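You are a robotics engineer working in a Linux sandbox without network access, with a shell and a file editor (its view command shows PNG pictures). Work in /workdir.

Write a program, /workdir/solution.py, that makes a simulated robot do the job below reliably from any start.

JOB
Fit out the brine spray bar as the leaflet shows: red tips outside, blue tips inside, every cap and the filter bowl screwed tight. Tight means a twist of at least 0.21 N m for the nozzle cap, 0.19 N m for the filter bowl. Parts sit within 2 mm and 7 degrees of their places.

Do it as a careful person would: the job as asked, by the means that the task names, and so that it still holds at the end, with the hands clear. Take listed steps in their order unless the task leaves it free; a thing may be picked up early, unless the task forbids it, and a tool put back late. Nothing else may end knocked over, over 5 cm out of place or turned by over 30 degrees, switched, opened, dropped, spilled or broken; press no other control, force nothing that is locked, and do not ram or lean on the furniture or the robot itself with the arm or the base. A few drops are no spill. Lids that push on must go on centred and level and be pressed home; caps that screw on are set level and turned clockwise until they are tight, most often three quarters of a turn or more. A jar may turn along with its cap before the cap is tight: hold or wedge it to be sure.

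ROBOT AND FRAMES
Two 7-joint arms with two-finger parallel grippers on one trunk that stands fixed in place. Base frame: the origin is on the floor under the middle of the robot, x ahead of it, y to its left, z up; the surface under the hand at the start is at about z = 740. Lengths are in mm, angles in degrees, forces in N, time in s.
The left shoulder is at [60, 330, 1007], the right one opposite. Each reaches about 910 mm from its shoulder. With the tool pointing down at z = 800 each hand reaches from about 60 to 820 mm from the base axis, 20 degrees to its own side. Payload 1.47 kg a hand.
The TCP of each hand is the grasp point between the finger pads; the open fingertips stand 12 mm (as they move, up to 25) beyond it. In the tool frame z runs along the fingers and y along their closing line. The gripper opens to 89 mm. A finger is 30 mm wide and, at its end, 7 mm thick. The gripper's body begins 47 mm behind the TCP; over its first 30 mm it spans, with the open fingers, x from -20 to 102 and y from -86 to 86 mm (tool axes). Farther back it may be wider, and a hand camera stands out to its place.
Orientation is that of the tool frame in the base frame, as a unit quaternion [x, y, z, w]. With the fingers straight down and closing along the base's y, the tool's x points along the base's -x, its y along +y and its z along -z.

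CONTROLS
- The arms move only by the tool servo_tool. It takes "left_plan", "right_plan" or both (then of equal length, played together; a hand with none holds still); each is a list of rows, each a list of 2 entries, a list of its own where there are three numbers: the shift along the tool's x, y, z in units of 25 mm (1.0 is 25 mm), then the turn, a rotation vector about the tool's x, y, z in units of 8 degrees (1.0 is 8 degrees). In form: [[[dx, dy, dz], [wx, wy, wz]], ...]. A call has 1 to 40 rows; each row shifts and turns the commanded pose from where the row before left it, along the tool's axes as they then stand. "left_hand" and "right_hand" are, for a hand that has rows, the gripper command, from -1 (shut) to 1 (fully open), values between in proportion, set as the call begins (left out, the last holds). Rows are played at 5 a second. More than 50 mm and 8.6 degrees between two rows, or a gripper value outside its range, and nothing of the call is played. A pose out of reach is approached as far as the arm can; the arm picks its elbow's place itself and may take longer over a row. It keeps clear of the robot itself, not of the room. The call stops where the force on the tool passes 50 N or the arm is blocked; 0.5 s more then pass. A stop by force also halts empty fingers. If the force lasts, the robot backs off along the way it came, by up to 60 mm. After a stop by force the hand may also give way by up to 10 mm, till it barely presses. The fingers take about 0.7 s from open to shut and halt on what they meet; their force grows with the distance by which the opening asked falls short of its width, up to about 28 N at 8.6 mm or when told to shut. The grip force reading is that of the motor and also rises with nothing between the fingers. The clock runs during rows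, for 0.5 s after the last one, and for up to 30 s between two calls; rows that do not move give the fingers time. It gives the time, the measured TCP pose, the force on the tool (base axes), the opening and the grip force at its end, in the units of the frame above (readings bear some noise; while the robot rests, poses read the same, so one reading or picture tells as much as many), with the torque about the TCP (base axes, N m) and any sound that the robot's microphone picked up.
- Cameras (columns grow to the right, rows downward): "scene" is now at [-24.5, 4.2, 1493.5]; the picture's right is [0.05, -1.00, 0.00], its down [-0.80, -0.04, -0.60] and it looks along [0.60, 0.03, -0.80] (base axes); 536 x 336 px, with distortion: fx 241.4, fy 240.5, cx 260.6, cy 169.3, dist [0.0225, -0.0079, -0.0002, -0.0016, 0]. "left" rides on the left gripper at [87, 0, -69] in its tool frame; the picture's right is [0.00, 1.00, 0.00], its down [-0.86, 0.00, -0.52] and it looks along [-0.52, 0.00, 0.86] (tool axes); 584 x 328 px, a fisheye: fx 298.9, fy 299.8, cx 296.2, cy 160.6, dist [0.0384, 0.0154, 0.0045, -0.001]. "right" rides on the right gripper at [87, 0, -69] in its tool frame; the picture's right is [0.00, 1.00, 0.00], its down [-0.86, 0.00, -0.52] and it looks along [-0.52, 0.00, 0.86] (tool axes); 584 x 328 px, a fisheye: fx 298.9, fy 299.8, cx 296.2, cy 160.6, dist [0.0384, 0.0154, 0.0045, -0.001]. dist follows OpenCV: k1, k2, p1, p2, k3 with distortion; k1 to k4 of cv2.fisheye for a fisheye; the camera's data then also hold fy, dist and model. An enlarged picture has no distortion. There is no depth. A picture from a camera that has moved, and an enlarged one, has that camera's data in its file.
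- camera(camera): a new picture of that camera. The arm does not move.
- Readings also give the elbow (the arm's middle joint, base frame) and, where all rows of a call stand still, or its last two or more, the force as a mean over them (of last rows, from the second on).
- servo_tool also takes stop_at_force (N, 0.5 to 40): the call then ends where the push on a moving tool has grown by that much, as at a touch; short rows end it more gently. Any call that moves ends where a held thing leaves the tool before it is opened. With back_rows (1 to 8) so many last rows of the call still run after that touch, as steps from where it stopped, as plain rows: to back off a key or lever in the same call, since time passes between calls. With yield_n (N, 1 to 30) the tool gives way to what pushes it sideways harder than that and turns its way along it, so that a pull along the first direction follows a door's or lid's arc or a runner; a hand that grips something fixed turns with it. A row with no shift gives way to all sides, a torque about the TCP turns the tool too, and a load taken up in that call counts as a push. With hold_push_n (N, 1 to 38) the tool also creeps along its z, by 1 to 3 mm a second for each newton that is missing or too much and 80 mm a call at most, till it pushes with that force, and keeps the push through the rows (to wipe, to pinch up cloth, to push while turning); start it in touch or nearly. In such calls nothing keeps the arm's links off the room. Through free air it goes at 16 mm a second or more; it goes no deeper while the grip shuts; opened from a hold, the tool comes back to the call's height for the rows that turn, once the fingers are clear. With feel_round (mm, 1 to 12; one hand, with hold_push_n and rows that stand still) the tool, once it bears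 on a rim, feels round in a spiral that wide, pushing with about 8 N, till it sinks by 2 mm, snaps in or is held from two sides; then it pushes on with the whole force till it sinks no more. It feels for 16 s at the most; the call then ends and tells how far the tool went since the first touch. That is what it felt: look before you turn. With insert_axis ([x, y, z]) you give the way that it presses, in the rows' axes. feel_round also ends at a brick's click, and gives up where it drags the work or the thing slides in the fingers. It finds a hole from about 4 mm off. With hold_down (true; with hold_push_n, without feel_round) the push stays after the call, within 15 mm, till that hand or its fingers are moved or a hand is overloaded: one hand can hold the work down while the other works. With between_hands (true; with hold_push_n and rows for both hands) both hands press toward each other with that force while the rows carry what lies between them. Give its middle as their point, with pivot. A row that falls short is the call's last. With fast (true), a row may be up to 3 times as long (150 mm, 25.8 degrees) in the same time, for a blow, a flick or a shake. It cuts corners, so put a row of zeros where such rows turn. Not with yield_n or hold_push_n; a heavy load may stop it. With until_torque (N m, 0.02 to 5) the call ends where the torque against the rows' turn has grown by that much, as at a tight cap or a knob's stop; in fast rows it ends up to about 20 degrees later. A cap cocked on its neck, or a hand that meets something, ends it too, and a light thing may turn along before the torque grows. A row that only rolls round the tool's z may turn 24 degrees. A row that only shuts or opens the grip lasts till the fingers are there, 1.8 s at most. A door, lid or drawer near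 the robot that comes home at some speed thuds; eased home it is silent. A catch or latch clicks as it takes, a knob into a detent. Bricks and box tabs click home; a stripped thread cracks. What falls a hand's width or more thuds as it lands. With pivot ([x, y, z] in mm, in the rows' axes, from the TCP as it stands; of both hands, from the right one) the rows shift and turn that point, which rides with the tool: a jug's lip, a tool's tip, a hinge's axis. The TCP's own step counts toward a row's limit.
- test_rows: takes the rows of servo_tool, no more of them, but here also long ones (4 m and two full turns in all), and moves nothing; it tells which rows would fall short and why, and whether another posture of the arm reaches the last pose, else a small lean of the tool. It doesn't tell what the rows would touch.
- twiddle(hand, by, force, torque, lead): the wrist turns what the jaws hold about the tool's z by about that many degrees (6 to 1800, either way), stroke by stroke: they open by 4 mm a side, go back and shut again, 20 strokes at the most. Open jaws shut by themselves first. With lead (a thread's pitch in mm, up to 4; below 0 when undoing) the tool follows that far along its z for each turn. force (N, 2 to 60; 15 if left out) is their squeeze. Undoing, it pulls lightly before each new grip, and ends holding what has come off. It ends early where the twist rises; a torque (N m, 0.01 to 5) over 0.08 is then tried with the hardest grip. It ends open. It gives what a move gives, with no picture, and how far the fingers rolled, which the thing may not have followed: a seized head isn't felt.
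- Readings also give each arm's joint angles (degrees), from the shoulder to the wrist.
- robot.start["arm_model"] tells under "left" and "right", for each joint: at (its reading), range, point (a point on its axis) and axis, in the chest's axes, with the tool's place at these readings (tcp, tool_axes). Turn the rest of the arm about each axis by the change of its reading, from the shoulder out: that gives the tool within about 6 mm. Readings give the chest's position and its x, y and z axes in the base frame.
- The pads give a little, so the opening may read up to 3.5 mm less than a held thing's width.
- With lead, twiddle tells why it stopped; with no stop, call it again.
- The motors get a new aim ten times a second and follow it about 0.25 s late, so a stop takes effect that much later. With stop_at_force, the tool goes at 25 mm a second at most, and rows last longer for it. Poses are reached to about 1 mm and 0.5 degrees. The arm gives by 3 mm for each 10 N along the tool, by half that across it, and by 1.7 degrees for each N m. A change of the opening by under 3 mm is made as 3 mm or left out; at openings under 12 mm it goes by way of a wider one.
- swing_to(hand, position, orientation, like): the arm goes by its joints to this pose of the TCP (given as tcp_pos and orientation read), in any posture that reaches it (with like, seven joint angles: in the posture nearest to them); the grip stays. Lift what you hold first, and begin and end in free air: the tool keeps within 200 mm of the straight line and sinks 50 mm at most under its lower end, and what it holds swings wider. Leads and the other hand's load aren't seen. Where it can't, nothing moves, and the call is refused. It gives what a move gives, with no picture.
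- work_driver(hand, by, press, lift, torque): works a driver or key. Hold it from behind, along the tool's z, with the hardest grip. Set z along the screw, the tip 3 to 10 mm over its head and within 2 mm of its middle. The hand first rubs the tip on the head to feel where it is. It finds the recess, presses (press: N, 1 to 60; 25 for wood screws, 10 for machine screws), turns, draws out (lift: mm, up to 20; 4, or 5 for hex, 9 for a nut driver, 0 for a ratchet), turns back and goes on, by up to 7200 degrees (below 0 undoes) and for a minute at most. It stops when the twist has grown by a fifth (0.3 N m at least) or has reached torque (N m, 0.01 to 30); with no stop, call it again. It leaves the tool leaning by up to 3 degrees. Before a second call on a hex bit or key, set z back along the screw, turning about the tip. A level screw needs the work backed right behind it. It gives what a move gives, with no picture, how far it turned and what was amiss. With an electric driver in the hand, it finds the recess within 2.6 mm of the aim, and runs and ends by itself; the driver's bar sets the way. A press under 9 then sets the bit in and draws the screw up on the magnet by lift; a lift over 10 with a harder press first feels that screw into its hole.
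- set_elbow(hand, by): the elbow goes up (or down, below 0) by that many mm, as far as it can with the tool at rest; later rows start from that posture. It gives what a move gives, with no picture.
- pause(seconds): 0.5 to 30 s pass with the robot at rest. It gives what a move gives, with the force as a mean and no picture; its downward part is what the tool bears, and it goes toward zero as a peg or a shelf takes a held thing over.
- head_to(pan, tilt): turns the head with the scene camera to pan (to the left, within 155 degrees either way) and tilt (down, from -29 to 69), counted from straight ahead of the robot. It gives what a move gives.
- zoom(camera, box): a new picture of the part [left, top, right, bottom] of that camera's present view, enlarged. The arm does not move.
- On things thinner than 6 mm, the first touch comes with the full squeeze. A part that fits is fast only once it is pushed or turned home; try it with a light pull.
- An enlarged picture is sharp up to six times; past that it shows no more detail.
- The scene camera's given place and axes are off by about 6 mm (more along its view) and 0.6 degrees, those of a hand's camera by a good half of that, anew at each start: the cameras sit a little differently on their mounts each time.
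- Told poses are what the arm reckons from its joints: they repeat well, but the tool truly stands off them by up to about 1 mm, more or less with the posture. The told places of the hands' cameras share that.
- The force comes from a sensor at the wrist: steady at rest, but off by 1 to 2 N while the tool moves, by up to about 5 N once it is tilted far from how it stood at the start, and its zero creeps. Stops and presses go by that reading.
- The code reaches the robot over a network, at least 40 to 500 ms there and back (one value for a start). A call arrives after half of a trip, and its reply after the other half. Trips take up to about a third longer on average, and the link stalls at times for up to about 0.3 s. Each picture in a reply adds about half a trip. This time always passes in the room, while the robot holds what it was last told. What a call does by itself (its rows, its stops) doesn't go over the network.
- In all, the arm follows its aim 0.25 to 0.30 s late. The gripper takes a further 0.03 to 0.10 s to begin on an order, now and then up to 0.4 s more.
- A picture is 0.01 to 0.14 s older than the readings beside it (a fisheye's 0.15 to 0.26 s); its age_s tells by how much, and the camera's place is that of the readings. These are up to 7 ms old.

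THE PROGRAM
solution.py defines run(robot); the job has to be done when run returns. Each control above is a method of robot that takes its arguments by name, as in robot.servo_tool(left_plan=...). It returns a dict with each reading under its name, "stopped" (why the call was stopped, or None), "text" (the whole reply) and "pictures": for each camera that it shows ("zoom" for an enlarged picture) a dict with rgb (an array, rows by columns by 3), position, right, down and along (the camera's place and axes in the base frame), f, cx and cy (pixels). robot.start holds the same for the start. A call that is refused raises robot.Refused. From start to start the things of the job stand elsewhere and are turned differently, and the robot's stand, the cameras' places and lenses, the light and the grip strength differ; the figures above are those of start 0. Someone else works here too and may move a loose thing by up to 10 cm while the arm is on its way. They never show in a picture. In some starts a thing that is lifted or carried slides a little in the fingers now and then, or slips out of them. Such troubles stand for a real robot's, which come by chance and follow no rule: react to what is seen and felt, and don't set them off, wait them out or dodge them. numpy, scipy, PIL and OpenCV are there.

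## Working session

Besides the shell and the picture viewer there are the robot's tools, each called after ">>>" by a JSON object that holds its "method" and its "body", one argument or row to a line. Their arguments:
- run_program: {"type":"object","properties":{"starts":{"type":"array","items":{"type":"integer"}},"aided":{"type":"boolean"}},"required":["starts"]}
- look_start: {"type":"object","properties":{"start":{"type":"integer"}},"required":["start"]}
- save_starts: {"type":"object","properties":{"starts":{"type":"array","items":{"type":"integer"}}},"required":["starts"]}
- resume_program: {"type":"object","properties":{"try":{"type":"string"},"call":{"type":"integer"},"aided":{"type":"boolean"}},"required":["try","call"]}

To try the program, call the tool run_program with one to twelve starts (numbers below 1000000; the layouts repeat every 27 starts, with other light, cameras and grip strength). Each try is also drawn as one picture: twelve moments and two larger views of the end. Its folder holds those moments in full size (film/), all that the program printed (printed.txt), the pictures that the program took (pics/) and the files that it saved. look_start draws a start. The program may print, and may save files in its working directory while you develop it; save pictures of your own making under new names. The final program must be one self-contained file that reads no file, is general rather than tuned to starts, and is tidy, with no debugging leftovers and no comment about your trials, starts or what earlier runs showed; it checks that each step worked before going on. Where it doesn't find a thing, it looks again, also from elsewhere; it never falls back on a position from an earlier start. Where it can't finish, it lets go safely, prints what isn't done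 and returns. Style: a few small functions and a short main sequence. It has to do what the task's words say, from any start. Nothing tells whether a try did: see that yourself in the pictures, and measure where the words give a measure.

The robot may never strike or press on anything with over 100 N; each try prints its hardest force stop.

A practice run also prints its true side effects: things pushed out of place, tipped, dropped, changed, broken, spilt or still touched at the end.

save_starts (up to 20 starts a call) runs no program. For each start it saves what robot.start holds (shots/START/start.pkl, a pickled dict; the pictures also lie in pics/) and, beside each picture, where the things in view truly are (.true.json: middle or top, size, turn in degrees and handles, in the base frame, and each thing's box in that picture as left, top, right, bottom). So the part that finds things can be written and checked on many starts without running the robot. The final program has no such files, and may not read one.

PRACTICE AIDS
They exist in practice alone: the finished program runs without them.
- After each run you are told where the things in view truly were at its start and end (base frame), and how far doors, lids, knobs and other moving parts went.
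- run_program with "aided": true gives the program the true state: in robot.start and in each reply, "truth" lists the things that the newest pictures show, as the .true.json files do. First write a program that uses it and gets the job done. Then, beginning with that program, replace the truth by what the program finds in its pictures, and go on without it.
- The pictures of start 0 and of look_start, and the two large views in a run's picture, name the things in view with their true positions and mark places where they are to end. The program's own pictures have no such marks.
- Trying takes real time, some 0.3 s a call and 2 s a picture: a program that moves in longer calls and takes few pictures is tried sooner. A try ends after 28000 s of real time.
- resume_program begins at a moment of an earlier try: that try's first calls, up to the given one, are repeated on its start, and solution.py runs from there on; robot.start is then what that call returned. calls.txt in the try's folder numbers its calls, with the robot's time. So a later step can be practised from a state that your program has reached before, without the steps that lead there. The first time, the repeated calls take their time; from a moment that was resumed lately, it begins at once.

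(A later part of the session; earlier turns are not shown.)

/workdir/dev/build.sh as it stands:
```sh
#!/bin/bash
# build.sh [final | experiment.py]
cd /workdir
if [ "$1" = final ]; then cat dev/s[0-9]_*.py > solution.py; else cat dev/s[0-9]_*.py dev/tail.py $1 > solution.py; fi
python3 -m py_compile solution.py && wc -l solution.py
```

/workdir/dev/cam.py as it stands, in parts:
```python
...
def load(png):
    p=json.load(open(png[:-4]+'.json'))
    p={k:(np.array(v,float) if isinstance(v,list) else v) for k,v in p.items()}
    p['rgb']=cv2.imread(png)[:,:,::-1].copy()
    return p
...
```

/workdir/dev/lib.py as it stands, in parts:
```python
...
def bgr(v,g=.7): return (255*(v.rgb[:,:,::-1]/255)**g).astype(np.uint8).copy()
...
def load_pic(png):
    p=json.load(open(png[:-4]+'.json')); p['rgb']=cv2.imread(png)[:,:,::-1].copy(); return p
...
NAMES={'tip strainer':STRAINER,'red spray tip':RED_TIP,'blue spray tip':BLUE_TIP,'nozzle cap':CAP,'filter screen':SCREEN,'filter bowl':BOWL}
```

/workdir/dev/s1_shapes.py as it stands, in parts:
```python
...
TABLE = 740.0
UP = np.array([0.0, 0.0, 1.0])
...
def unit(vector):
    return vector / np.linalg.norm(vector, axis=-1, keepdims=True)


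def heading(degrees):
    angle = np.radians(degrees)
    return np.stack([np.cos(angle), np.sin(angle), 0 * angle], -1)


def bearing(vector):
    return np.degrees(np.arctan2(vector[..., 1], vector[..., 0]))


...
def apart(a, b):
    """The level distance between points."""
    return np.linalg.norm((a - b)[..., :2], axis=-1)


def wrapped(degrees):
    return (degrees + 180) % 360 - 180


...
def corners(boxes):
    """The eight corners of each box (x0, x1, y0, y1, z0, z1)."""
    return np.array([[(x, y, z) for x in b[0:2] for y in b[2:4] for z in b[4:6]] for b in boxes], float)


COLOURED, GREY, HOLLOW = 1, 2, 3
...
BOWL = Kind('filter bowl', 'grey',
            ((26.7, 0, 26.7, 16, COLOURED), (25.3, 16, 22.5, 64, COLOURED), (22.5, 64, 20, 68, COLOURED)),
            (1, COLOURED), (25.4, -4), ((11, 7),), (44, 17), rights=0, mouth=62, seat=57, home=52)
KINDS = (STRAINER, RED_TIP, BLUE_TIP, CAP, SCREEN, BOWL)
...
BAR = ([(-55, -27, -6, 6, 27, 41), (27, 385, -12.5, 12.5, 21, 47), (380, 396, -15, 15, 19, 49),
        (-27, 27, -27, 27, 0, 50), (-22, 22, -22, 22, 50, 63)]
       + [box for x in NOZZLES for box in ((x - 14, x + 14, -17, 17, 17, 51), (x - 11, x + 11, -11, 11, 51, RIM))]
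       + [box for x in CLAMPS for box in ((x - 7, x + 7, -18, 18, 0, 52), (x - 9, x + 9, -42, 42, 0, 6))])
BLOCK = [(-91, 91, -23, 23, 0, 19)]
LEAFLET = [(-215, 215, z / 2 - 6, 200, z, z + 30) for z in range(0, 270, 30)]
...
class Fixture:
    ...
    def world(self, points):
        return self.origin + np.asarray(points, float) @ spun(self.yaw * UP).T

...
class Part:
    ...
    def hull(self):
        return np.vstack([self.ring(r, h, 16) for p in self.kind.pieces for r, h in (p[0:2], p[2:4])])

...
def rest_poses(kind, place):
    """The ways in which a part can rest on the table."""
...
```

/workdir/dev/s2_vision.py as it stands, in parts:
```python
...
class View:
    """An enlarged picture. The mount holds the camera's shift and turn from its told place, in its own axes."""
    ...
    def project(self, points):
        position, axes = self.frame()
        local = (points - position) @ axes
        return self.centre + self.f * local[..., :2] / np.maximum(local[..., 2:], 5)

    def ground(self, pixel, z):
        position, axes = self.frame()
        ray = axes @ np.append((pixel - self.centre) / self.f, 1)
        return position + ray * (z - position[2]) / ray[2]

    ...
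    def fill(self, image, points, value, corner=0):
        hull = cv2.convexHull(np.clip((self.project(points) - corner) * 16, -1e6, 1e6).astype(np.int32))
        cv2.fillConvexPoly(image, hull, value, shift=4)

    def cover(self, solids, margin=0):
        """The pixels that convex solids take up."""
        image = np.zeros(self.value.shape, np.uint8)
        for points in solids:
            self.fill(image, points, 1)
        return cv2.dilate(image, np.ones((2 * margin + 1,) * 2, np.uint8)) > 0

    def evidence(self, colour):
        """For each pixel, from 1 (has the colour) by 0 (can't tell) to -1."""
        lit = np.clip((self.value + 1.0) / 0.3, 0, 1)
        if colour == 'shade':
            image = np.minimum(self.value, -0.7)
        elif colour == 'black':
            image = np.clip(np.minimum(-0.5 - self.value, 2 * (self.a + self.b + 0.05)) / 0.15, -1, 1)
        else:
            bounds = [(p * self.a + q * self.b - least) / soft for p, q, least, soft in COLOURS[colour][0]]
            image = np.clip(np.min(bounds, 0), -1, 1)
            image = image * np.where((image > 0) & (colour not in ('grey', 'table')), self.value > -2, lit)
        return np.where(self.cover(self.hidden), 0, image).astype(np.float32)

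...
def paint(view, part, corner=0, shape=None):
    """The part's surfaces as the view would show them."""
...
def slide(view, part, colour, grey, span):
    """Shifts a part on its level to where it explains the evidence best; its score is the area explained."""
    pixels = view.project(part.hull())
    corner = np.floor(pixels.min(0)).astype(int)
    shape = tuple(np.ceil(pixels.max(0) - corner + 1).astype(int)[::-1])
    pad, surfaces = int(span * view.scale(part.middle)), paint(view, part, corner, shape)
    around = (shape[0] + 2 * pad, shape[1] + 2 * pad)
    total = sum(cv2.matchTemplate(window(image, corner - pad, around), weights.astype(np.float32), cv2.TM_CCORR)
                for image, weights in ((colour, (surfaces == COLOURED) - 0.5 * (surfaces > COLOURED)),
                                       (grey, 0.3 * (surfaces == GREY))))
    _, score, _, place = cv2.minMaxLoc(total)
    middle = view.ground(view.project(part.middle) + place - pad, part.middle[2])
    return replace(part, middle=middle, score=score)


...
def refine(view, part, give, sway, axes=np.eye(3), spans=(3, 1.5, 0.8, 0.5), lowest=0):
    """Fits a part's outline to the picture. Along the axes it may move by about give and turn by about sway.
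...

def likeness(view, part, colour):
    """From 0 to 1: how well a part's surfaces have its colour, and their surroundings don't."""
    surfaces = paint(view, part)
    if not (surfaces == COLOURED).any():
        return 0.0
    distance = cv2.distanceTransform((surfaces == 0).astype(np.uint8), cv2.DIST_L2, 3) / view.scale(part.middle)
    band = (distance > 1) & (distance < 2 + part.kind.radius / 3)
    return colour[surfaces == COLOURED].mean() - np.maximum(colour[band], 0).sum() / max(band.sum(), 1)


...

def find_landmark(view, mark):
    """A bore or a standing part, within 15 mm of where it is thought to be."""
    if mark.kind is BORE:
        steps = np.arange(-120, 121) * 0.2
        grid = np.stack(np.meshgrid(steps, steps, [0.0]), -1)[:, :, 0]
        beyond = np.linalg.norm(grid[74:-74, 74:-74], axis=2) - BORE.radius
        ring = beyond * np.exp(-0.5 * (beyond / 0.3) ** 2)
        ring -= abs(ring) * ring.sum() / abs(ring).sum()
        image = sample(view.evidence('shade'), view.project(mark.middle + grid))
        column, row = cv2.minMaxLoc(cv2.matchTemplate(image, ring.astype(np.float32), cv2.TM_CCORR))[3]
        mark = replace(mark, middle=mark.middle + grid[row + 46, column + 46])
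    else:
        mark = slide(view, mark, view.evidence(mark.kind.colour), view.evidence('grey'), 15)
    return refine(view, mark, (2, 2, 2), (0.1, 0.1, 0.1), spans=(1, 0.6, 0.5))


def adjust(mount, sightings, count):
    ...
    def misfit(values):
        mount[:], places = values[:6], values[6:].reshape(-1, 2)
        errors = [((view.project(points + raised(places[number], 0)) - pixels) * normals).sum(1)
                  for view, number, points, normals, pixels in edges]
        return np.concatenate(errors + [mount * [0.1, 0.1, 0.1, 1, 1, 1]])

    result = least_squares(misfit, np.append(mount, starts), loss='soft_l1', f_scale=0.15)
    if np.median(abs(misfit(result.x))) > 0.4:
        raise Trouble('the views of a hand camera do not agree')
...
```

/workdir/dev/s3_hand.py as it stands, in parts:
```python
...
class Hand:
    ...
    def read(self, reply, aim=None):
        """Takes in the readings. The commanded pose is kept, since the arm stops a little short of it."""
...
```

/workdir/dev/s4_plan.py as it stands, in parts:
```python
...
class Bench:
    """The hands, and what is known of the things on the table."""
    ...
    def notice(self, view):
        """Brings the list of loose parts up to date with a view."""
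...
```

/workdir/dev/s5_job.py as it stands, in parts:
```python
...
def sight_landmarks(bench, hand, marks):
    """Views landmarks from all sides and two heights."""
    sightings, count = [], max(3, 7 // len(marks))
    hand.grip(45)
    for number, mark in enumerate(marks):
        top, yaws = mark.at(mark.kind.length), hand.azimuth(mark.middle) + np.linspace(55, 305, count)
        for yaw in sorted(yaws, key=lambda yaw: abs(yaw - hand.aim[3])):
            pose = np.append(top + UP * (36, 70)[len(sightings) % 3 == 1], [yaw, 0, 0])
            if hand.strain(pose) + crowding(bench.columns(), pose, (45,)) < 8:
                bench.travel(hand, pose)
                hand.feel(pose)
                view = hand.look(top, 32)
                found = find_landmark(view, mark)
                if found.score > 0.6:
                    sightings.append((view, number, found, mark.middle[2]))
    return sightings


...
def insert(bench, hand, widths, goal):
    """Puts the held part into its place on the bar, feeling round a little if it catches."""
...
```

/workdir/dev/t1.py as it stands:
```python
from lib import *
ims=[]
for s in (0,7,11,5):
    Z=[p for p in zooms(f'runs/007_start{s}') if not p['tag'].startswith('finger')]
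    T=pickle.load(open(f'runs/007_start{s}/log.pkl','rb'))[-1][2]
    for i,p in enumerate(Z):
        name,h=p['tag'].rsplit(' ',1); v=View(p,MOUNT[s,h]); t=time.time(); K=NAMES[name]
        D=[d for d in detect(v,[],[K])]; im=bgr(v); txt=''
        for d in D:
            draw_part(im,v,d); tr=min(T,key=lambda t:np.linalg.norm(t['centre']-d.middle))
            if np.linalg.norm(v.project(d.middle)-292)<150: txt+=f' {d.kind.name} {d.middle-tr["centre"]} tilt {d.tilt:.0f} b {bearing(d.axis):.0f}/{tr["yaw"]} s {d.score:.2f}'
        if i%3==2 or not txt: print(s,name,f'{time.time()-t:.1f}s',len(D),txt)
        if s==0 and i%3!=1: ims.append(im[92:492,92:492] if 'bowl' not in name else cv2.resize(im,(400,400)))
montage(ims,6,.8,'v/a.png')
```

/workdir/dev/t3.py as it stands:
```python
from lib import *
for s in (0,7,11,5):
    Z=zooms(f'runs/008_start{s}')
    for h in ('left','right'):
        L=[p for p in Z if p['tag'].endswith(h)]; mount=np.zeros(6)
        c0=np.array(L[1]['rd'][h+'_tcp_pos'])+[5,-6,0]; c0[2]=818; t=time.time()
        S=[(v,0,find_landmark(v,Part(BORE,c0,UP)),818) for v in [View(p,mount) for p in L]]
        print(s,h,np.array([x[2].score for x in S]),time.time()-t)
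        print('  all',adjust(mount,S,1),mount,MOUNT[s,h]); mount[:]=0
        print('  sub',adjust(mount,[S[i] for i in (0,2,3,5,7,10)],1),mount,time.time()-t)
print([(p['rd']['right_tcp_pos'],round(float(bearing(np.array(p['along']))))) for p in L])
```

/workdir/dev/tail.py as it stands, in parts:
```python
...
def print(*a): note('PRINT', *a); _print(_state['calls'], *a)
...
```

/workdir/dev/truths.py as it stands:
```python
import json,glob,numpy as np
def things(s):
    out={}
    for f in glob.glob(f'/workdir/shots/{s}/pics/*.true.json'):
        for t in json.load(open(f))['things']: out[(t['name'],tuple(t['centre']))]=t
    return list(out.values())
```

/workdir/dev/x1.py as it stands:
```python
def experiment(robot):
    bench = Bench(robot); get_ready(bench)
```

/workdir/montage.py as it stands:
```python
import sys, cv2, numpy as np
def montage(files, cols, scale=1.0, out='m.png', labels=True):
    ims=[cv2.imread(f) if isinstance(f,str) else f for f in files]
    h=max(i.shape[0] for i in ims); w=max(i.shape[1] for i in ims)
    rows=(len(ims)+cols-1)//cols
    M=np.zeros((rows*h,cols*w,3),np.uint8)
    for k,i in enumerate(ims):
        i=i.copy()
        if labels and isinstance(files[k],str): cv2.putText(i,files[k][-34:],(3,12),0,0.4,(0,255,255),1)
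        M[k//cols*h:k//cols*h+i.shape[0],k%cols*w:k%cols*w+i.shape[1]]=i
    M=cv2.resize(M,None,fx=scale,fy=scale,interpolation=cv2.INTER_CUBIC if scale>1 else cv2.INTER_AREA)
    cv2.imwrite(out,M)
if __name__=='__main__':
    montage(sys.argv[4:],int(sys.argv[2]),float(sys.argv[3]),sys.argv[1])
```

```bash
cd /workdir; cat >> dev/lib.py <<'E'
KN={k.name:k for k in KINDS}
def unplain(x):
    if isinstance(x,tuple) and x and isinstance(x[0],str) and x[0]=='Part': return Part(KN[x[1]],x[2],x[3])
    if isinstance(x,tuple) and x and isinstance(x[0],str) and x[0]=='Fixture': return Fixture(BAR if len(x[1])>15 else BLOCK if len(x[1])==1 else LEAFLET,*x[2:])
    if isinstance(x,list): return [unplain(y) for y in x]
    if isinstance(x,dict): return {k:unplain(v) for k,v in x.items()}
    return x
class Run:
    def __init__(s,name):
        s.dir=sorted(glob.glob(f'/workdir/runs/{name}'))[-1]; s.start=int(s.dir.split('start')[1]); d,s.vs=pickle.load(open(s.dir+'/state.pkl','rb')); s.dumps={k:unplain(v) for k,v in d.items()}; s.last=s.dumps[max(s.dumps)]
    def state(s,n): return s.dumps[max([k for k in s.dumps if k<=n] or [min(s.dumps)])]
    def view(s,n,final=True):
        p=load_pic(f'{s.dir}/pics/{n:03d}_zoom.png'); m,hid=s.vs[n]
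        if final and not m.any():
            calls=open(s.dir+'/log.txt').read(); side=0 if np.linalg.norm(np.array(p['position'][:2])-[60,330])<np.linalg.norm(np.array(p['position'][:2])-[60,-330]) else 1
            m=s.last['hands'][side]['mount']
        v=View(p,m,hid); v.n=n; return v
    def solids(s,n):
        b=s.state(n); return [box for t in (b['bar'],b['block'],b['leaflet']) if t for box in t.world(corners(t.boxes))]+[p.hull() for p in b['fitted']]
E
python3 - <<'E'
import sys; sys.path.insert(0,'dev')
from lib import *
ims=[]
for r,ns in ((Run('015_start0'),(23,26,31)),(Run('015_start12'),(17,20,23))):
    for n in ns:
        v=r.view(n); im=bgr(v,.9); print(v.f, v.centre)
        for c in list(v.hidden)+r.solids(n): cv2.polylines(im,[cv2.convexHull(np.clip(v.project(c),-3000,3000).astype(np.int32))],True,(0,0,255),1)
        ims.append(im)
montage(ims,3,1,'v/a.png')
E
```

```text
Traceback (most recent call last):
  File "<stdin>", line 6, in <module>
  File "/workdir/dev/lib.py", line 36, in view
    p=load_pic(f'{s.dir}/pics/{n:03d}_zoom.png'); m,hid=s.vs[n]
  File "/workdir/dev/lib.py", line 14, in load_pic
    p=json.load(open(png[:-4]+'.json')); p['rgb']=cv2.imread(png)[:,:,::-1].copy(); return p
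                ~~~~^^^^^^^^^^^^^^^^^^
FileNotFoundError: [Errno 2] No such file or directory: '/workdir/runs/015_start0/pics/023_zoom.json'
```

View /workdir/v/a.png

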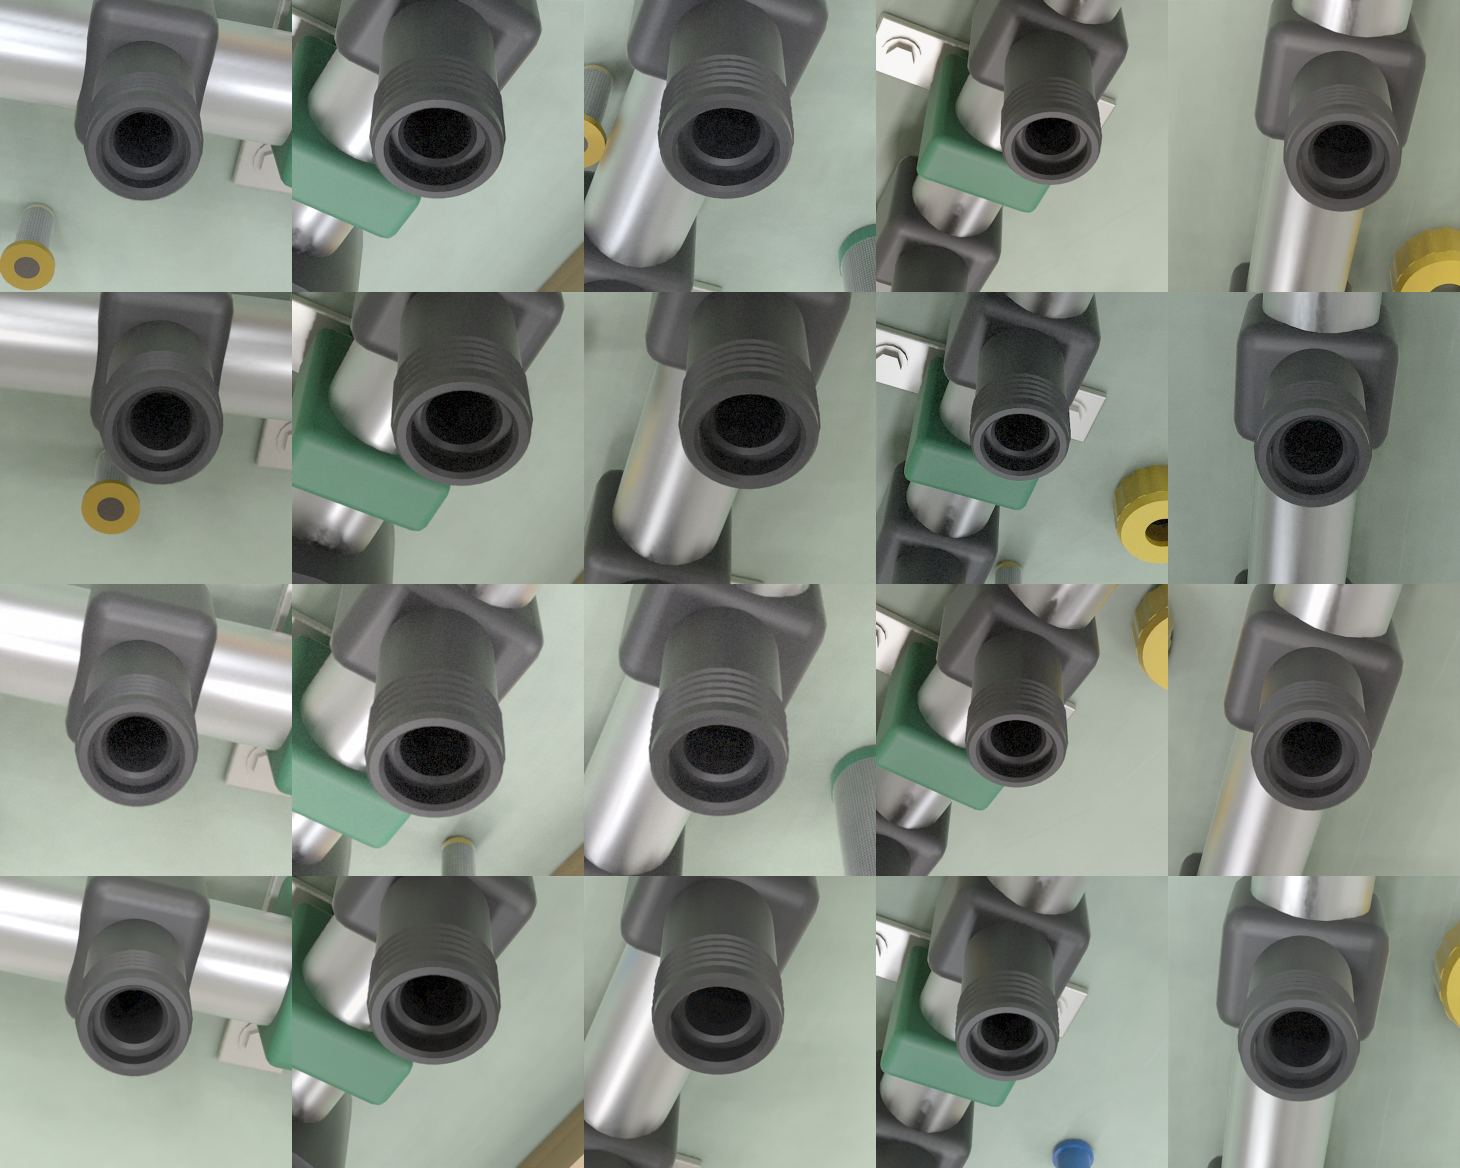

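```bash
cd /workdir; rm v/a.png; ls runs/015_start0/pics | grep png | tr '\n' ' '; grep -n zoom runs/015_start0/calls.txt | head -12; du -sh runs/015_start0; df -h /workdir | tail -1
```

```text
000_left.png 000_right.png 000_scene.png 009_zoom.png 013_zoom.png 020_zoom.png 024_zoom.png 030_zoom.png 034_zoom.png 041_zoom.png 044_zoom.png 049_zoom.png 055_zoom.png 059_zoom.png 063_zoom.png 069_zoom.png 073_zoom.png 077_zoom.png 082_zoom.png 086_zoom.png 090_zoom.png 095_zoom.png 099_zoom.png 106_zoom.png 111_zoom.png 115_zoom.png 119_zoom.png 124_zoom.png 127_zoom.png 132_zoom.png 136_zoom.png 140_zoom.png 7:7 19.0 s zoom
10:10 22.8 s zoom
15:15 36.2 s zoom
18:18 39.8 s zoom
23:23 50.4 s zoom
26:26 53.9 s zoom
31:31 65.8 s zoom
34:34 69.3 s zoom
38:38 79.8 s zoom
42:42 86.5 s zoom
45:45 92.8 s zoom
49:49 97.4 s zoom
17M	runs/015_start0
/dev/vda        252G  2.0G   80G   3% /
```

```bash
cd /workdir; python3 - <<'E'
s=open('dev/lib.py').read()
s=s.replace("p=load_pic(f'{s.dir}/pics/{n:03d}_zoom.png'); m,hid=s.vs[n]","p=load_pic(sorted(glob.glob(f'{s.dir}/pics/*_zoom.png'),key=lambda f:int(f.split('/')[-1].split('_')[0]))[sorted(s.vs).index(n)]); m,hid=s.vs[n]")
open('dev/lib.py','w').write(s)
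E
python3 - <<'E'
import sys; sys.path.insert(0,'dev')
from lib import *
ims=[]
for r,ns in ((Run('015_start0'),(23,26,31)),(Run('015_start12'),(17,20,23))):
    for n in ns:
        v=r.view(n); im=bgr(v,.9); print(v.f, v.centre, v.rgb.shape)
        for c in list(v.hidden)+r.solids(n): cv2.polylines(im,[cv2.convexHull(np.clip(v.project(c),-3000,3000).astype(np.int32))],True,(0,0,255),1)
        ims.append(im)
montage(ims,3,1,'v/a.png')
E
```

```text
318.6 [292.2 286. ] (584, 584, 3)
318.6 [292.2 286. ] (584, 584, 3)
318.6 [292.2 286. ] (584, 584, 3)
318.6 [292.2 286. ] (584, 584, 3)
318.6 [292.2 286. ] (584, 584, 3)
318.6 [292.2 286. ] (584, 584, 3)
```

View /workdir/v/a.png

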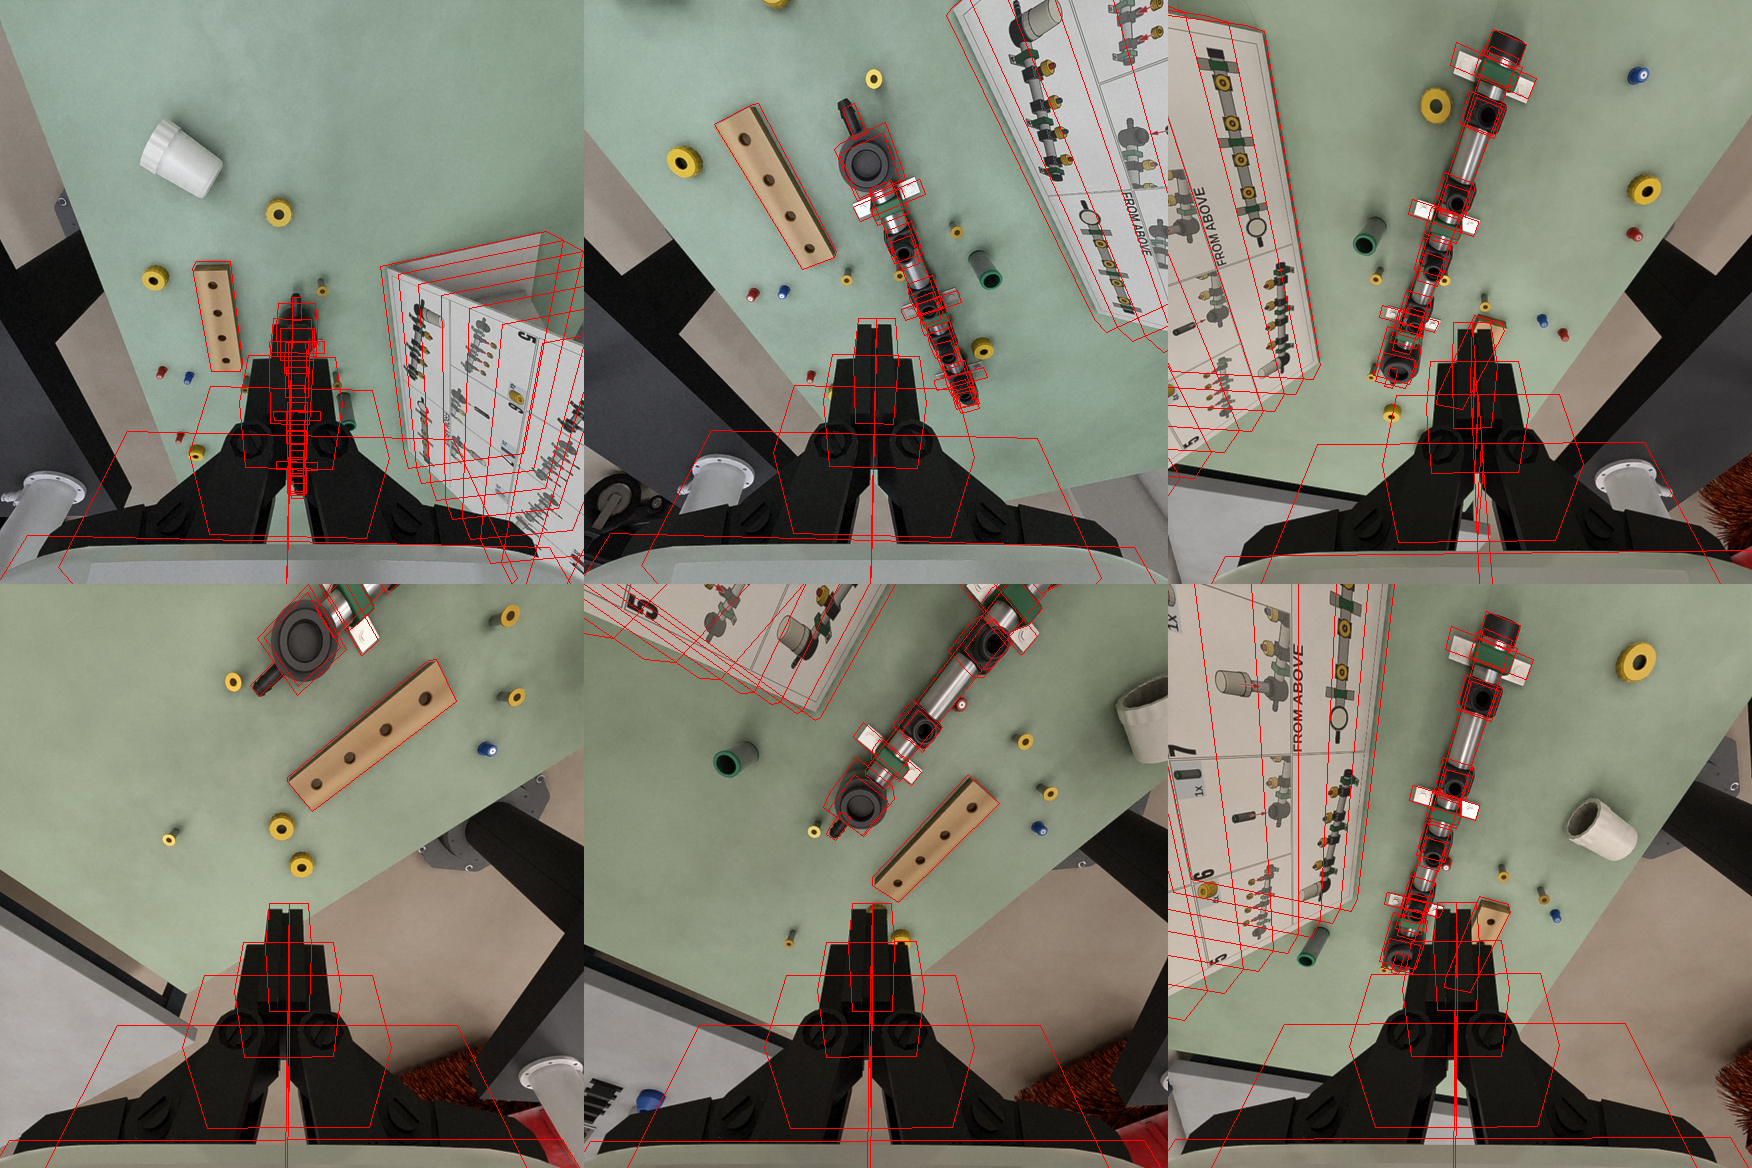

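```bash
cd /workdir; python3 - <<'E'
v=open('dev/s2_vision.py').read()
a=v.index('def likeness('); b=v.index('def find_landmark(')
new='''def surroundings(view, part):
    """Masks of a part's coloured surfaces and of a band round the part."""
    surfaces, scale = paint(view, part), view.scale(part.middle)
    distance = cv2.distanceTransform((surfaces == 0).astype(np.uint8), cv2.DIST_L2, 3) - 1 - scale
    return surfaces == COLOURED, (distance > 0) & (distance < (3 + part.kind.radius / 3) * scale)


def likeness(view, part, colour):
    """Up to 1: how well a part's surfaces have its colour, and their surroundings don't."""
    inside, band = surroundings(view, part)
    return colour[inside].sum() / (inside.sum() + 1) - np.maximum(colour[band], 0).sum() / (band.sum() + 1)


def recognise(view, kinds, pixel, colour, grey):
    """The part, at rest on the table, that explains a patch of colour best. In doubt it stands upright."""
    guesses = []
    for kind in kinds:
        poses = rest_poses(kind, view.ground(pixel, TABLE + kind.length / 2))
        first = [slide(view, part, colour, grey, kind.length * 0.6) for part in poses]
        best = first[:2] + sorted(first[2:], key=lambda part: -part.score)[:4]
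        guesses += [slide(view, part, colour, grey, 4) for part in best]
    doubt = 0.02 + 0.3 / view.scale(guesses[0].middle) ** 2
    best = max(guesses, key=lambda part: part.score + abs(part.score) * doubt * (part.tilt < 1 and part.kind is not BOWL))
    return refine(view, best, (3, 3, 0.1), (0.2, 0.2, 10))


def detect(view, solids):
    """The parts that lie on the table in a view. Solids are known things that may hide them or mimic them."""
    known, table, parts = view.cover([*solids, *view.hidden], 1), view.evidence('table') > 0, []
    grey = np.where(known, 0, view.evidence('grey')).astype(np.float32)
    for name in dict.fromkeys(kind.colour for kind in KINDS):
        colour, strength = view.evidence(name), view.strength(name)
        fresh = (colour > 0.3) & ~known
        for _ in range(25):
            _, labels, stats, middles = cv2.connectedComponentsWithStats(fresh.astype(np.uint8))
            if len(stats) < 2:
                break
            index = stats[1:, cv2.CC_STAT_AREA].argmax() + 1
            patch, scale = labels == index, view.scale(view.ground(middles[index], TABLE))
            border = (cv2.dilate(patch.astype(np.uint8), np.ones((15, 15))) > 0) & ~patch & ~known
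            fits = (600 if name == 'grey' else 25) < patch.sum() / scale ** 2 < 9000
            if fits and 0.4 < scale < 9 and table[border].sum() > 0.25 * border.sum():
                level = 5 * strength / np.percentile(strength[patch], 90) - 1.8
                keen = colour if name == 'grey' else np.clip(np.minimum(colour, level), -1, 1).astype(np.float32)
                keen = np.where(known, np.maximum(keen * (name not in ('green', 'grey')), -0.05), keen)
                part = recognise(view, [kind for kind in KINDS if kind.colour == name], middles[index], keen, grey)
                band, spot = surroundings(view, part)[1] & ~known, view.cover([part.hull()], int(scale + 1))
                part.score = likeness(view, part, colour)
                if part.score > 0.35 and table[band].sum() > 0.6 * band.sum() and (spot & patch).any():
                    parts.append(part)
                    colour[spot], patch = 0, spot
            fresh &= ~patch
    return parts


'''
v=v[:a]+new+v[b:]
open('dev/s2_vision.py','w').write(v)
E
cat > dev/t4.py <<'E'
from lib import *
from truths import things
import re
def survey_views(r):
    log=open(r.dir+'/log.txt').read(); return [int(x) for x in re.findall(r'detect V(\d+)',log)[:4]]
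def fake(r,n):
    b=Bench.__new__(Bench); b.__dict__.update(r.state(n)); b.hands=[]; b.loose=[]; return b
def compare(parts,T,tol=6):
    out=[]; left=list(parts)
    for t in T:
        if t['name'] not in NAMES: continue
        c=[p for p in left if p.kind is NAMES[t['name']] and apart(p.middle,np.array(t['centre']))<25]
        if not c: out.append(f"MISS {t['name']} {t['centre'][:2]}"); continue
        p=min(c,key=lambda p:apart(p.middle,np.array(t['centre']))); left.remove(p); e=apart(p.middle,np.array(t['centre']))
        if e>tol or abs(p.tilt-t['tilt'])>10 or (t['tilt']>45 and abs(wrapped(bearing(p.axis)-t['yaw']))>8): out.append(f"BAD {t['name']} {t['centre'][:2]} e{e:.0f} t{p.tilt:.0f} b{bearing(p.axis):.0f}/{t['yaw']}")
    return out+[f'EXTRA {p.kind.name} {p.middle[:2].round()} t{p.tilt:.0f} s{p.score:.2f}' for p in left]
if __name__=='__main__':
  for name in sorted(sum([glob.glob('/workdir/runs/'+a) for a in sys.argv[1:]],[])):
    r=Run(name.split('/')[-1]); b=fake(r,0); t=time.time()
    for n in survey_views(r): b.notice(r.view(n))
    print(r.start,len(b.loose),f'{time.time()-t:.0f}s',compare(b.loose,things(r.start)))
E
python3 dev/t4.py '015*'; sed -i 's/detect(v,\[\],\[K\])/detect(v,[]) if d.kind.colour==K.colour/' dev/t1.py; python3 dev/t1.py | cut -c1-150
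```

```text
0 7 3s ['BAD tip strainer [635.0, 181.0] e7 t0 b91/34.0', 'MISS red spray tip [379.0, 20.0]', 'MISS tip strainer [662.0, 4.0]', 'MISS blue spray tip [468.0, -294.0]', 'MISS tip strainer [580.0, -23.0]', 'MISS blue spray tip [420.0, 6.0]', 'MISS tip strainer [515.0, -2.0]', 'BAD red spray tip [373.0, -152.0] e7 t0 b16/180.0', 'MISS filter screen [680.0, -55.0]', 'BAD nozzle cap [412.0, 195.0] e8 t0 b33/-174.0', 'BAD nozzle cap [396.0, -202.0] e7 t0 b108/135.0', 'BAD filter bowl [486.0, 343.0] e7 t94 b-37/-37.0']
12 9 3s ['MISS red spray tip [285.0, -654.0]', 'MISS blue spray tip [473.0, -304.0]', 'MISS blue spray tip [428.0, -719.0]', 'MISS tip strainer [825.0, -167.0]', 'MISS red spray tip [574.0, -454.0]', 'EXTRA strainer [ 749. -341.] t0 s0.72']
0 red spray tip 0.7s 1  red tip [-0.67 -0.79 -0.  ] tilt 0 b 170/180.0 s 0.95
0 nozzle cap 0.6s 1  cap [ 0.05 -1.25  0.  ] tilt 0 b 152/135.0 s 0.99
0 blue spray tip 0.4s 1  blue tip [-0.1   0.79 -0.  ] tilt 0 b 176/-18.0 s 0.90
0 filter bowl 0.8s 1  filter bowl [-0.14 -0.58  0.41] tilt 94 b -40/-37.0 s 0.86
0 tip strainer 0.5s 1  strainer [ 0.27 -0.48 -0.01] tilt 0 b -164/-176.0 s 0.89
0 filter screen 1.3s 1  filter screen [-0.75 -1.1  -0.02] tilt 0 b 164/82.0 s 0.89
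7 tip strainer 0.5s 1  strainer [ 2.28 -0.21 -0.  ] tilt 0 b -159/70.0 s 0.88
7 filter screen 0.3s 1  filter screen [ 0.85 -0.4  -0.03] tilt 0 b -172/-82.0 s 0.86
7 nozzle cap 0.6s 1  cap [ 1.95 -0.25  0.01] tilt 0 b 179/-9.0 s 0.99
7 filter bowl 0.8s 1  filter bowl [ 1.03 -0.03  0.4 ] tilt 94 b 99/99.0 s 0.95
7 blue spray tip 0.4s 2  blue tip [ 1.52  0.26 -0.  ] tilt 0 b 171/-75.0 s 0.91
11 red spray tip 0.3s 1  red tip [ 0.28  1.03 -0.  ] tilt 0 b -169/-24.0 s 0.93
11 nozzle cap 0.6s 1  cap [1.11 0.22 0.01] tilt 0 b 163/-20.0 s 0.99
11 blue spray tip 0.2s 1  blue tip [ 0.08  0.55 -0.  ] tilt 0 b -173/-159.0 s 0.90
11 tip strainer 0.5s 1  strainer [ 1.56  1.83 -0.  ] tilt 0 b -177/175.0 s 0.88
11 filter bowl 0.6s 1  filter bowl [-0.47  0.07  0.4 ] tilt 94 b -73/-72.0 s 0.91
11 filter screen 1.7s 1  filter screen [-0.04  0.41 -0.03] tilt 0 b 177/54.0 s 0.83
5 filter screen 0.5s 1  filter screen [-0.31  0.22 -0.03] tilt 0 b 177/-74.0 s 0.88
5 red spray tip 0.2s 1  red tip [ 0.76 -0.16 -0.  ] tilt 0 b -178/-176.0 s 0.95
5 nozzle cap 0.5s 1  cap [1.84 0.16 0.  ] tilt 0 b -108/77.0 s 0.99
5 blue spray tip 0.2s 1  blue tip [-0.58  0.46 -0.  ] tilt 0 b 179/-119.0 s 0.90
5 tip strainer 0.5s 1  strainer [ 0.56 -0.02 -0.01] tilt 0 b 180/90.0 s 0.87
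```

```bash
cd /workdir; python3 - <<'E'
v=open('dev/s2_vision.py').read()
v=v.replace("""        return np.concatenate(errors + [mount * [0.1, 0.1, 0.1, 1, 1, 1]])

    result = least_squares(misfit, np.append(mount, starts), loss='soft_l1', f_scale=0.15)
    if np.median(abs(misfit(result.x))) > 0.4:""","""        return np.append(0.2 * np.arcsinh(np.concatenate(errors) / 0.2), mount / np.repeat([3, 0.25], 3))

    result = least_squares(misfit, np.append(mount, starts))
    if np.median(abs(misfit(result.x))) > 0.3:""")
open('dev/s2_vision.py','w').write(v)
v=open('dev/s5_job.py').read()
v=v.replace("""            pose = np.append(top + UP * (36, 70)[len(sightings) % 3 == 1], [yaw, 0, 0])
""","""            aside, height = ((0, 36), (40, 80), (0, 36), (0, 36), (-40, 80))[len(sightings) % 5]
            pose = np.append(top + UP * height + heading(yaw + 90) * aside, [yaw, 0, 0])
""")
open('dev/s5_job.py','w').write(v)
E
python3 dev/t3.py | grep all; python3 - <<'E'
import sys; sys.path.insert(0,'dev')
from lib import *
r=Run('015_start0'); v=r.view(31); ims=[]
for P,c in (((468,-294,749),'blue'),((662,4,760),'yellow'),((680,-55,780),'green'),((373,-152,749),'red'),((515,-2,760),'yellow')):
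    u=v.project(np.array(P,float)).astype(int); sl=np.s_[u[1]-24:u[1]+24,u[0]-24:u[0]+24]
    e=v.evidence(c); t=v.evidence('table')
    im=np.vstack([bgr(v,1)[sl]]+[cv2.cvtColor(((x[sl]+1)*127).astype(np.uint8),cv2.COLOR_GRAY2BGR) for x in (e,t)]); ims.append(cv2.resize(im,None,fx=4,fy=4,interpolation=0)); print(v.scale(np.array(P)))
montage(ims,5,1,'v/a.png')
E
```

```text
  all [[598.98  24.74]] [ 0.61 -0.29 -1.43 -0.09 -0.02 -0.04] [ 0.26 -0.28 -1.15 -0.1   0.11 -0.01]
  all [[ 598.71 -135.83]] [-4.71 -1.4  -2.86  0.02 -0.17  0.13] [-4.96 -2.09 -3.65 -0.2  -0.08  0.08]
  all [[600.19 -25.58]] [-3.29  1.69  3.79 -0.2   0.01 -0.03] [-3.31  2.19  5.14 -0.08  0.03  0.08]
  all [[ 600.98 -185.18]] [ 1.35  0.06 -3.    0.07 -0.29 -0.17] [ 1.56 -0.58 -4.04 -0.12 -0.33 -0.08]
  all [[549.67  75.01]] [ 2.16 -4.44  1.92 -0.12 -0.07 -0.05] [ 1.47 -3.85  3.47 -0.    0.18 -0.18]
  all [[550.67 -83.91]] [ 1.63 -2.86 -1.97  0.18  0.13 -0.02] [ 1.14 -2.63 -1.27  0.22  0.28 -0.2 ]
  all [[649.39  24.29]] [ 1.34  0.34 -3.61 -0.12  0.11  0.09] [ 0.62 -0.06 -5.54 -0.27  0.42 -0.14]
  all [[ 649.39 -135.25]] [ 2.65 -3.78  1.43  0.18  0.33  0.11] [ 2.6  -3.5   2.88  0.19  0.38  0.26]
1.0184366926430939
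0.7746230030637086
0.8790064145792174
0.7993150863877183
0.7318342366546535
```

View /workdir/v/a.png

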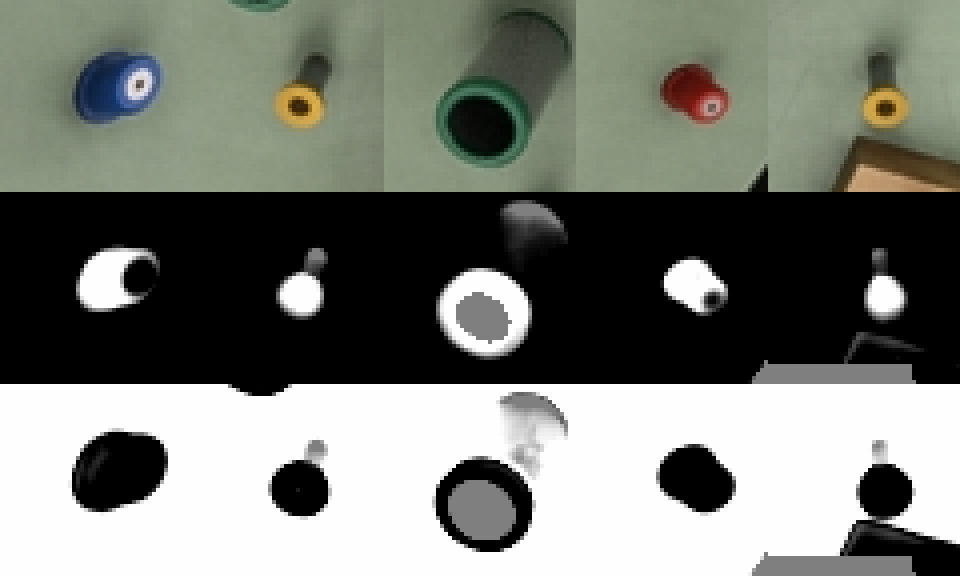

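```bash
cd /workdir; python3 - <<'E'
import sys; sys.path.insert(0,'dev')
import lib
from lib import *
r=Run('015_start0'); v=r.view(31)
ol,orf=lib.likeness,lib.refine
def L(view,p,c):
    s=ol(view,p,c); i,b=surroundings(view,p); print('   like',round(s,2),i.sum(),c[i].mean(),(view.evidence('table')[b]>0).mean()); return s
def R(view,p,*a,**k):
    q=orf(view,p,*a,**k); print(p.kind.name,p.middle,round(p.tilt),p.score,'->',q.middle,q.score); return q
lib.likeness=L; lib.refine=R
lib.detect(v,r.solids(31))
E
```

```text
cap [ 643.88 -207.2   748.  ] 0 708.9417724609375 -> [ 643.86 -206.72  748.  ] 1.0
   like 0.96 768 0.9642299 0.9853951890034365
cap [ 389.64 -205.98  748.  ] 0 518.0831909179688 -> [ 390.94 -206.2   748.  ] 1.0
   like 0.91 710 0.9135198 0.9929221435793731
cap [572.57 275.97 748.  ] 0 92.06803131103516 -> [575.97 275.34 748.  ] 1.0
   like 0.38 277 0.38025337 0.5049019607843137
strainer [669.96  21.28 746.4 ] 85 42.11161422729492 -> [669.62  23.31 746.4 ] 0.9253731343283582
   like 0.33 73 0.34269562 0.9178082191780822
strainer [492.86  18.86 746.4 ] 85 34.60401916503906 -> [489.4   19.31 746.4 ] 0.6139534883720931
   like -0.33 66 -0.22594576 0.31962025316455694
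strainer [579.26 -28.26 754.  ] 0 22.51107406616211 -> [574.94 -25.27 754.  ] 0.8055555555555556
   like -0.21 101 -0.21270137 0.600609756097561
strainer [624.37 172.16 754.  ] 0 13.3560209274292 -> [629.07 175.75 754.  ] 0.551948051948052
   like -0.35 68 -0.3520363 0.89272030651341
red tip [ 365.56 -155.35  749.  ] 0 73.75271606445312 -> [ 366.26 -155.27  749.  ] 0.9375
   like 0.4 182 0.39882618 1.0
red tip [370.67  19.2  749.  ] 0 40.355567932128906 -> [370.99  18.55 749.  ] 0.8275862068965517
   like 0.32 122 0.31797463 0.9832635983263598
blue tip [ 463.72 -297.89  749.  ] 0 89.92168426513672 -> [ 463.93 -297.98  749.  ] 0.9528301886792453
   like 0.23 290 0.23004113 1.0
blue tip [415.34   4.86 749.  ] 0 17.285654067993164 -> [413.92   4.53 749.  ] 0.9523809523809523
   like 0.13 120 0.1339943 1.0
filter screen [675.15 -57.47 770.  ] 0 160.12057495117188 -> [675.74 -57.57 770.  ] 0.96875
   like 0.15 248 0.15055913 1.0
```

```bash
cd /workdir; python3 - <<'E'
v=open('dev/s2_vision.py').read()
v=v.replace("""        hull = cv2.convexHull(np.clip((self.project(points) - corner) * 16, -1e6, 1e6).astype(np.int32))
        cv2.fillConvexPoly(image, hull, value, shift=4)
""","""        pixels = np.clip(self.project(points) - corner, -6e4, 6e4)
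        pixels += 0.5 * unit(pixels.mean(0) - pixels + 1e-9)
        cv2.fillConvexPoly(image, cv2.convexHull((pixels * 16).astype(np.int32)), value, shift=4)
""")
v=v.replace("""    grey = np.where(known, 0, view.evidence('grey')).astype(np.float32)
""","""    grey = np.maximum(view.evidence('grey'), view.evidence('dim')) * ~known
""")
v=v.replace("""        elif colour == 'black':""","""        elif colour == 'dim':
            image = np.clip((-0.35 - self.value) / 0.15, -1, 1)
        elif colour == 'black':""")
v=v.replace("(grey, 0.3 * (surfaces == GREY))","(grey, 0.5 * (surfaces == GREY))")
v=v.replace("return colour[inside].sum() / (inside.sum() + 1) - np.maximum(colour[band], 0).sum() / (band.sum() + 1)","return (colour[inside] > 0).sum() / (inside.sum() + 1) - (colour[band] > 0).sum() / (band.sum() + 1)")
v=v.replace("part.score > 0.35 and","part.score > 0.4 and")
open('dev/s2_vision.py','w').write(v)
E
python3 dev/t4.py '015*'; python3 dev/t1.py | awk '{print $1,$2,$3,$NF,$(NF-4)}' | tr '\n' ';'; dev/build.sh dev/x1.py
```

```text
0 14 4s ['BAD tip strainer [635.0, 181.0] e7 t0 b93/34.0', 'BAD red spray tip [379.0, 20.0] e9 t0 b-69/159.0', 'BAD blue spray tip [468.0, -294.0] e6 t0 b34/-24.0', 'BAD blue spray tip [420.0, 6.0] e9 t0 b-15/-18.0', 'BAD red spray tip [373.0, -152.0] e8 t0 b30/180.0', 'BAD nozzle cap [412.0, 195.0] e8 t0 b4/-174.0', 'BAD nozzle cap [396.0, -202.0] e7 t0 b128/135.0', 'BAD filter bowl [486.0, 343.0] e7 t94 b-37/-37.0']
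12 14 4s ['BAD blue spray tip [473.0, -304.0] e8 t0 b-27/-170.0', 'EXTRA strainer [ 749. -341.] t0 s0.97']
0 red spray 0.98 0;0 nozzle cap 1.00 0;0 blue spray 0.96 0;0 filter bowl 0.92 94;0 tip strainer 0.95 0;0 filter screen 0.97 0;7 tip strainer 0.95 0;7 filter screen 0.96 0;7 nozzle cap 1.00 0;7 filter bowl 0.98 94;7 blue spray 0.96 0;11 red spray 0.97 0;11 nozzle cap 1.00 0;11 blue spray 0.96 0;11 tip strainer 0.95 0;11 filter bowl 0.96 94;11 filter screen 0 11;11 filter screen 0 11;5 filter screen 0.96 0;5 red spray 0.98 0;5 nozzle cap 1.00 0;5 blue spray 0.96 0;5 tip strainer 0.95 0;1274 solution.py
```

```bash
cd /workdir; dev/build.sh
```

```text
1272 solution.py
```

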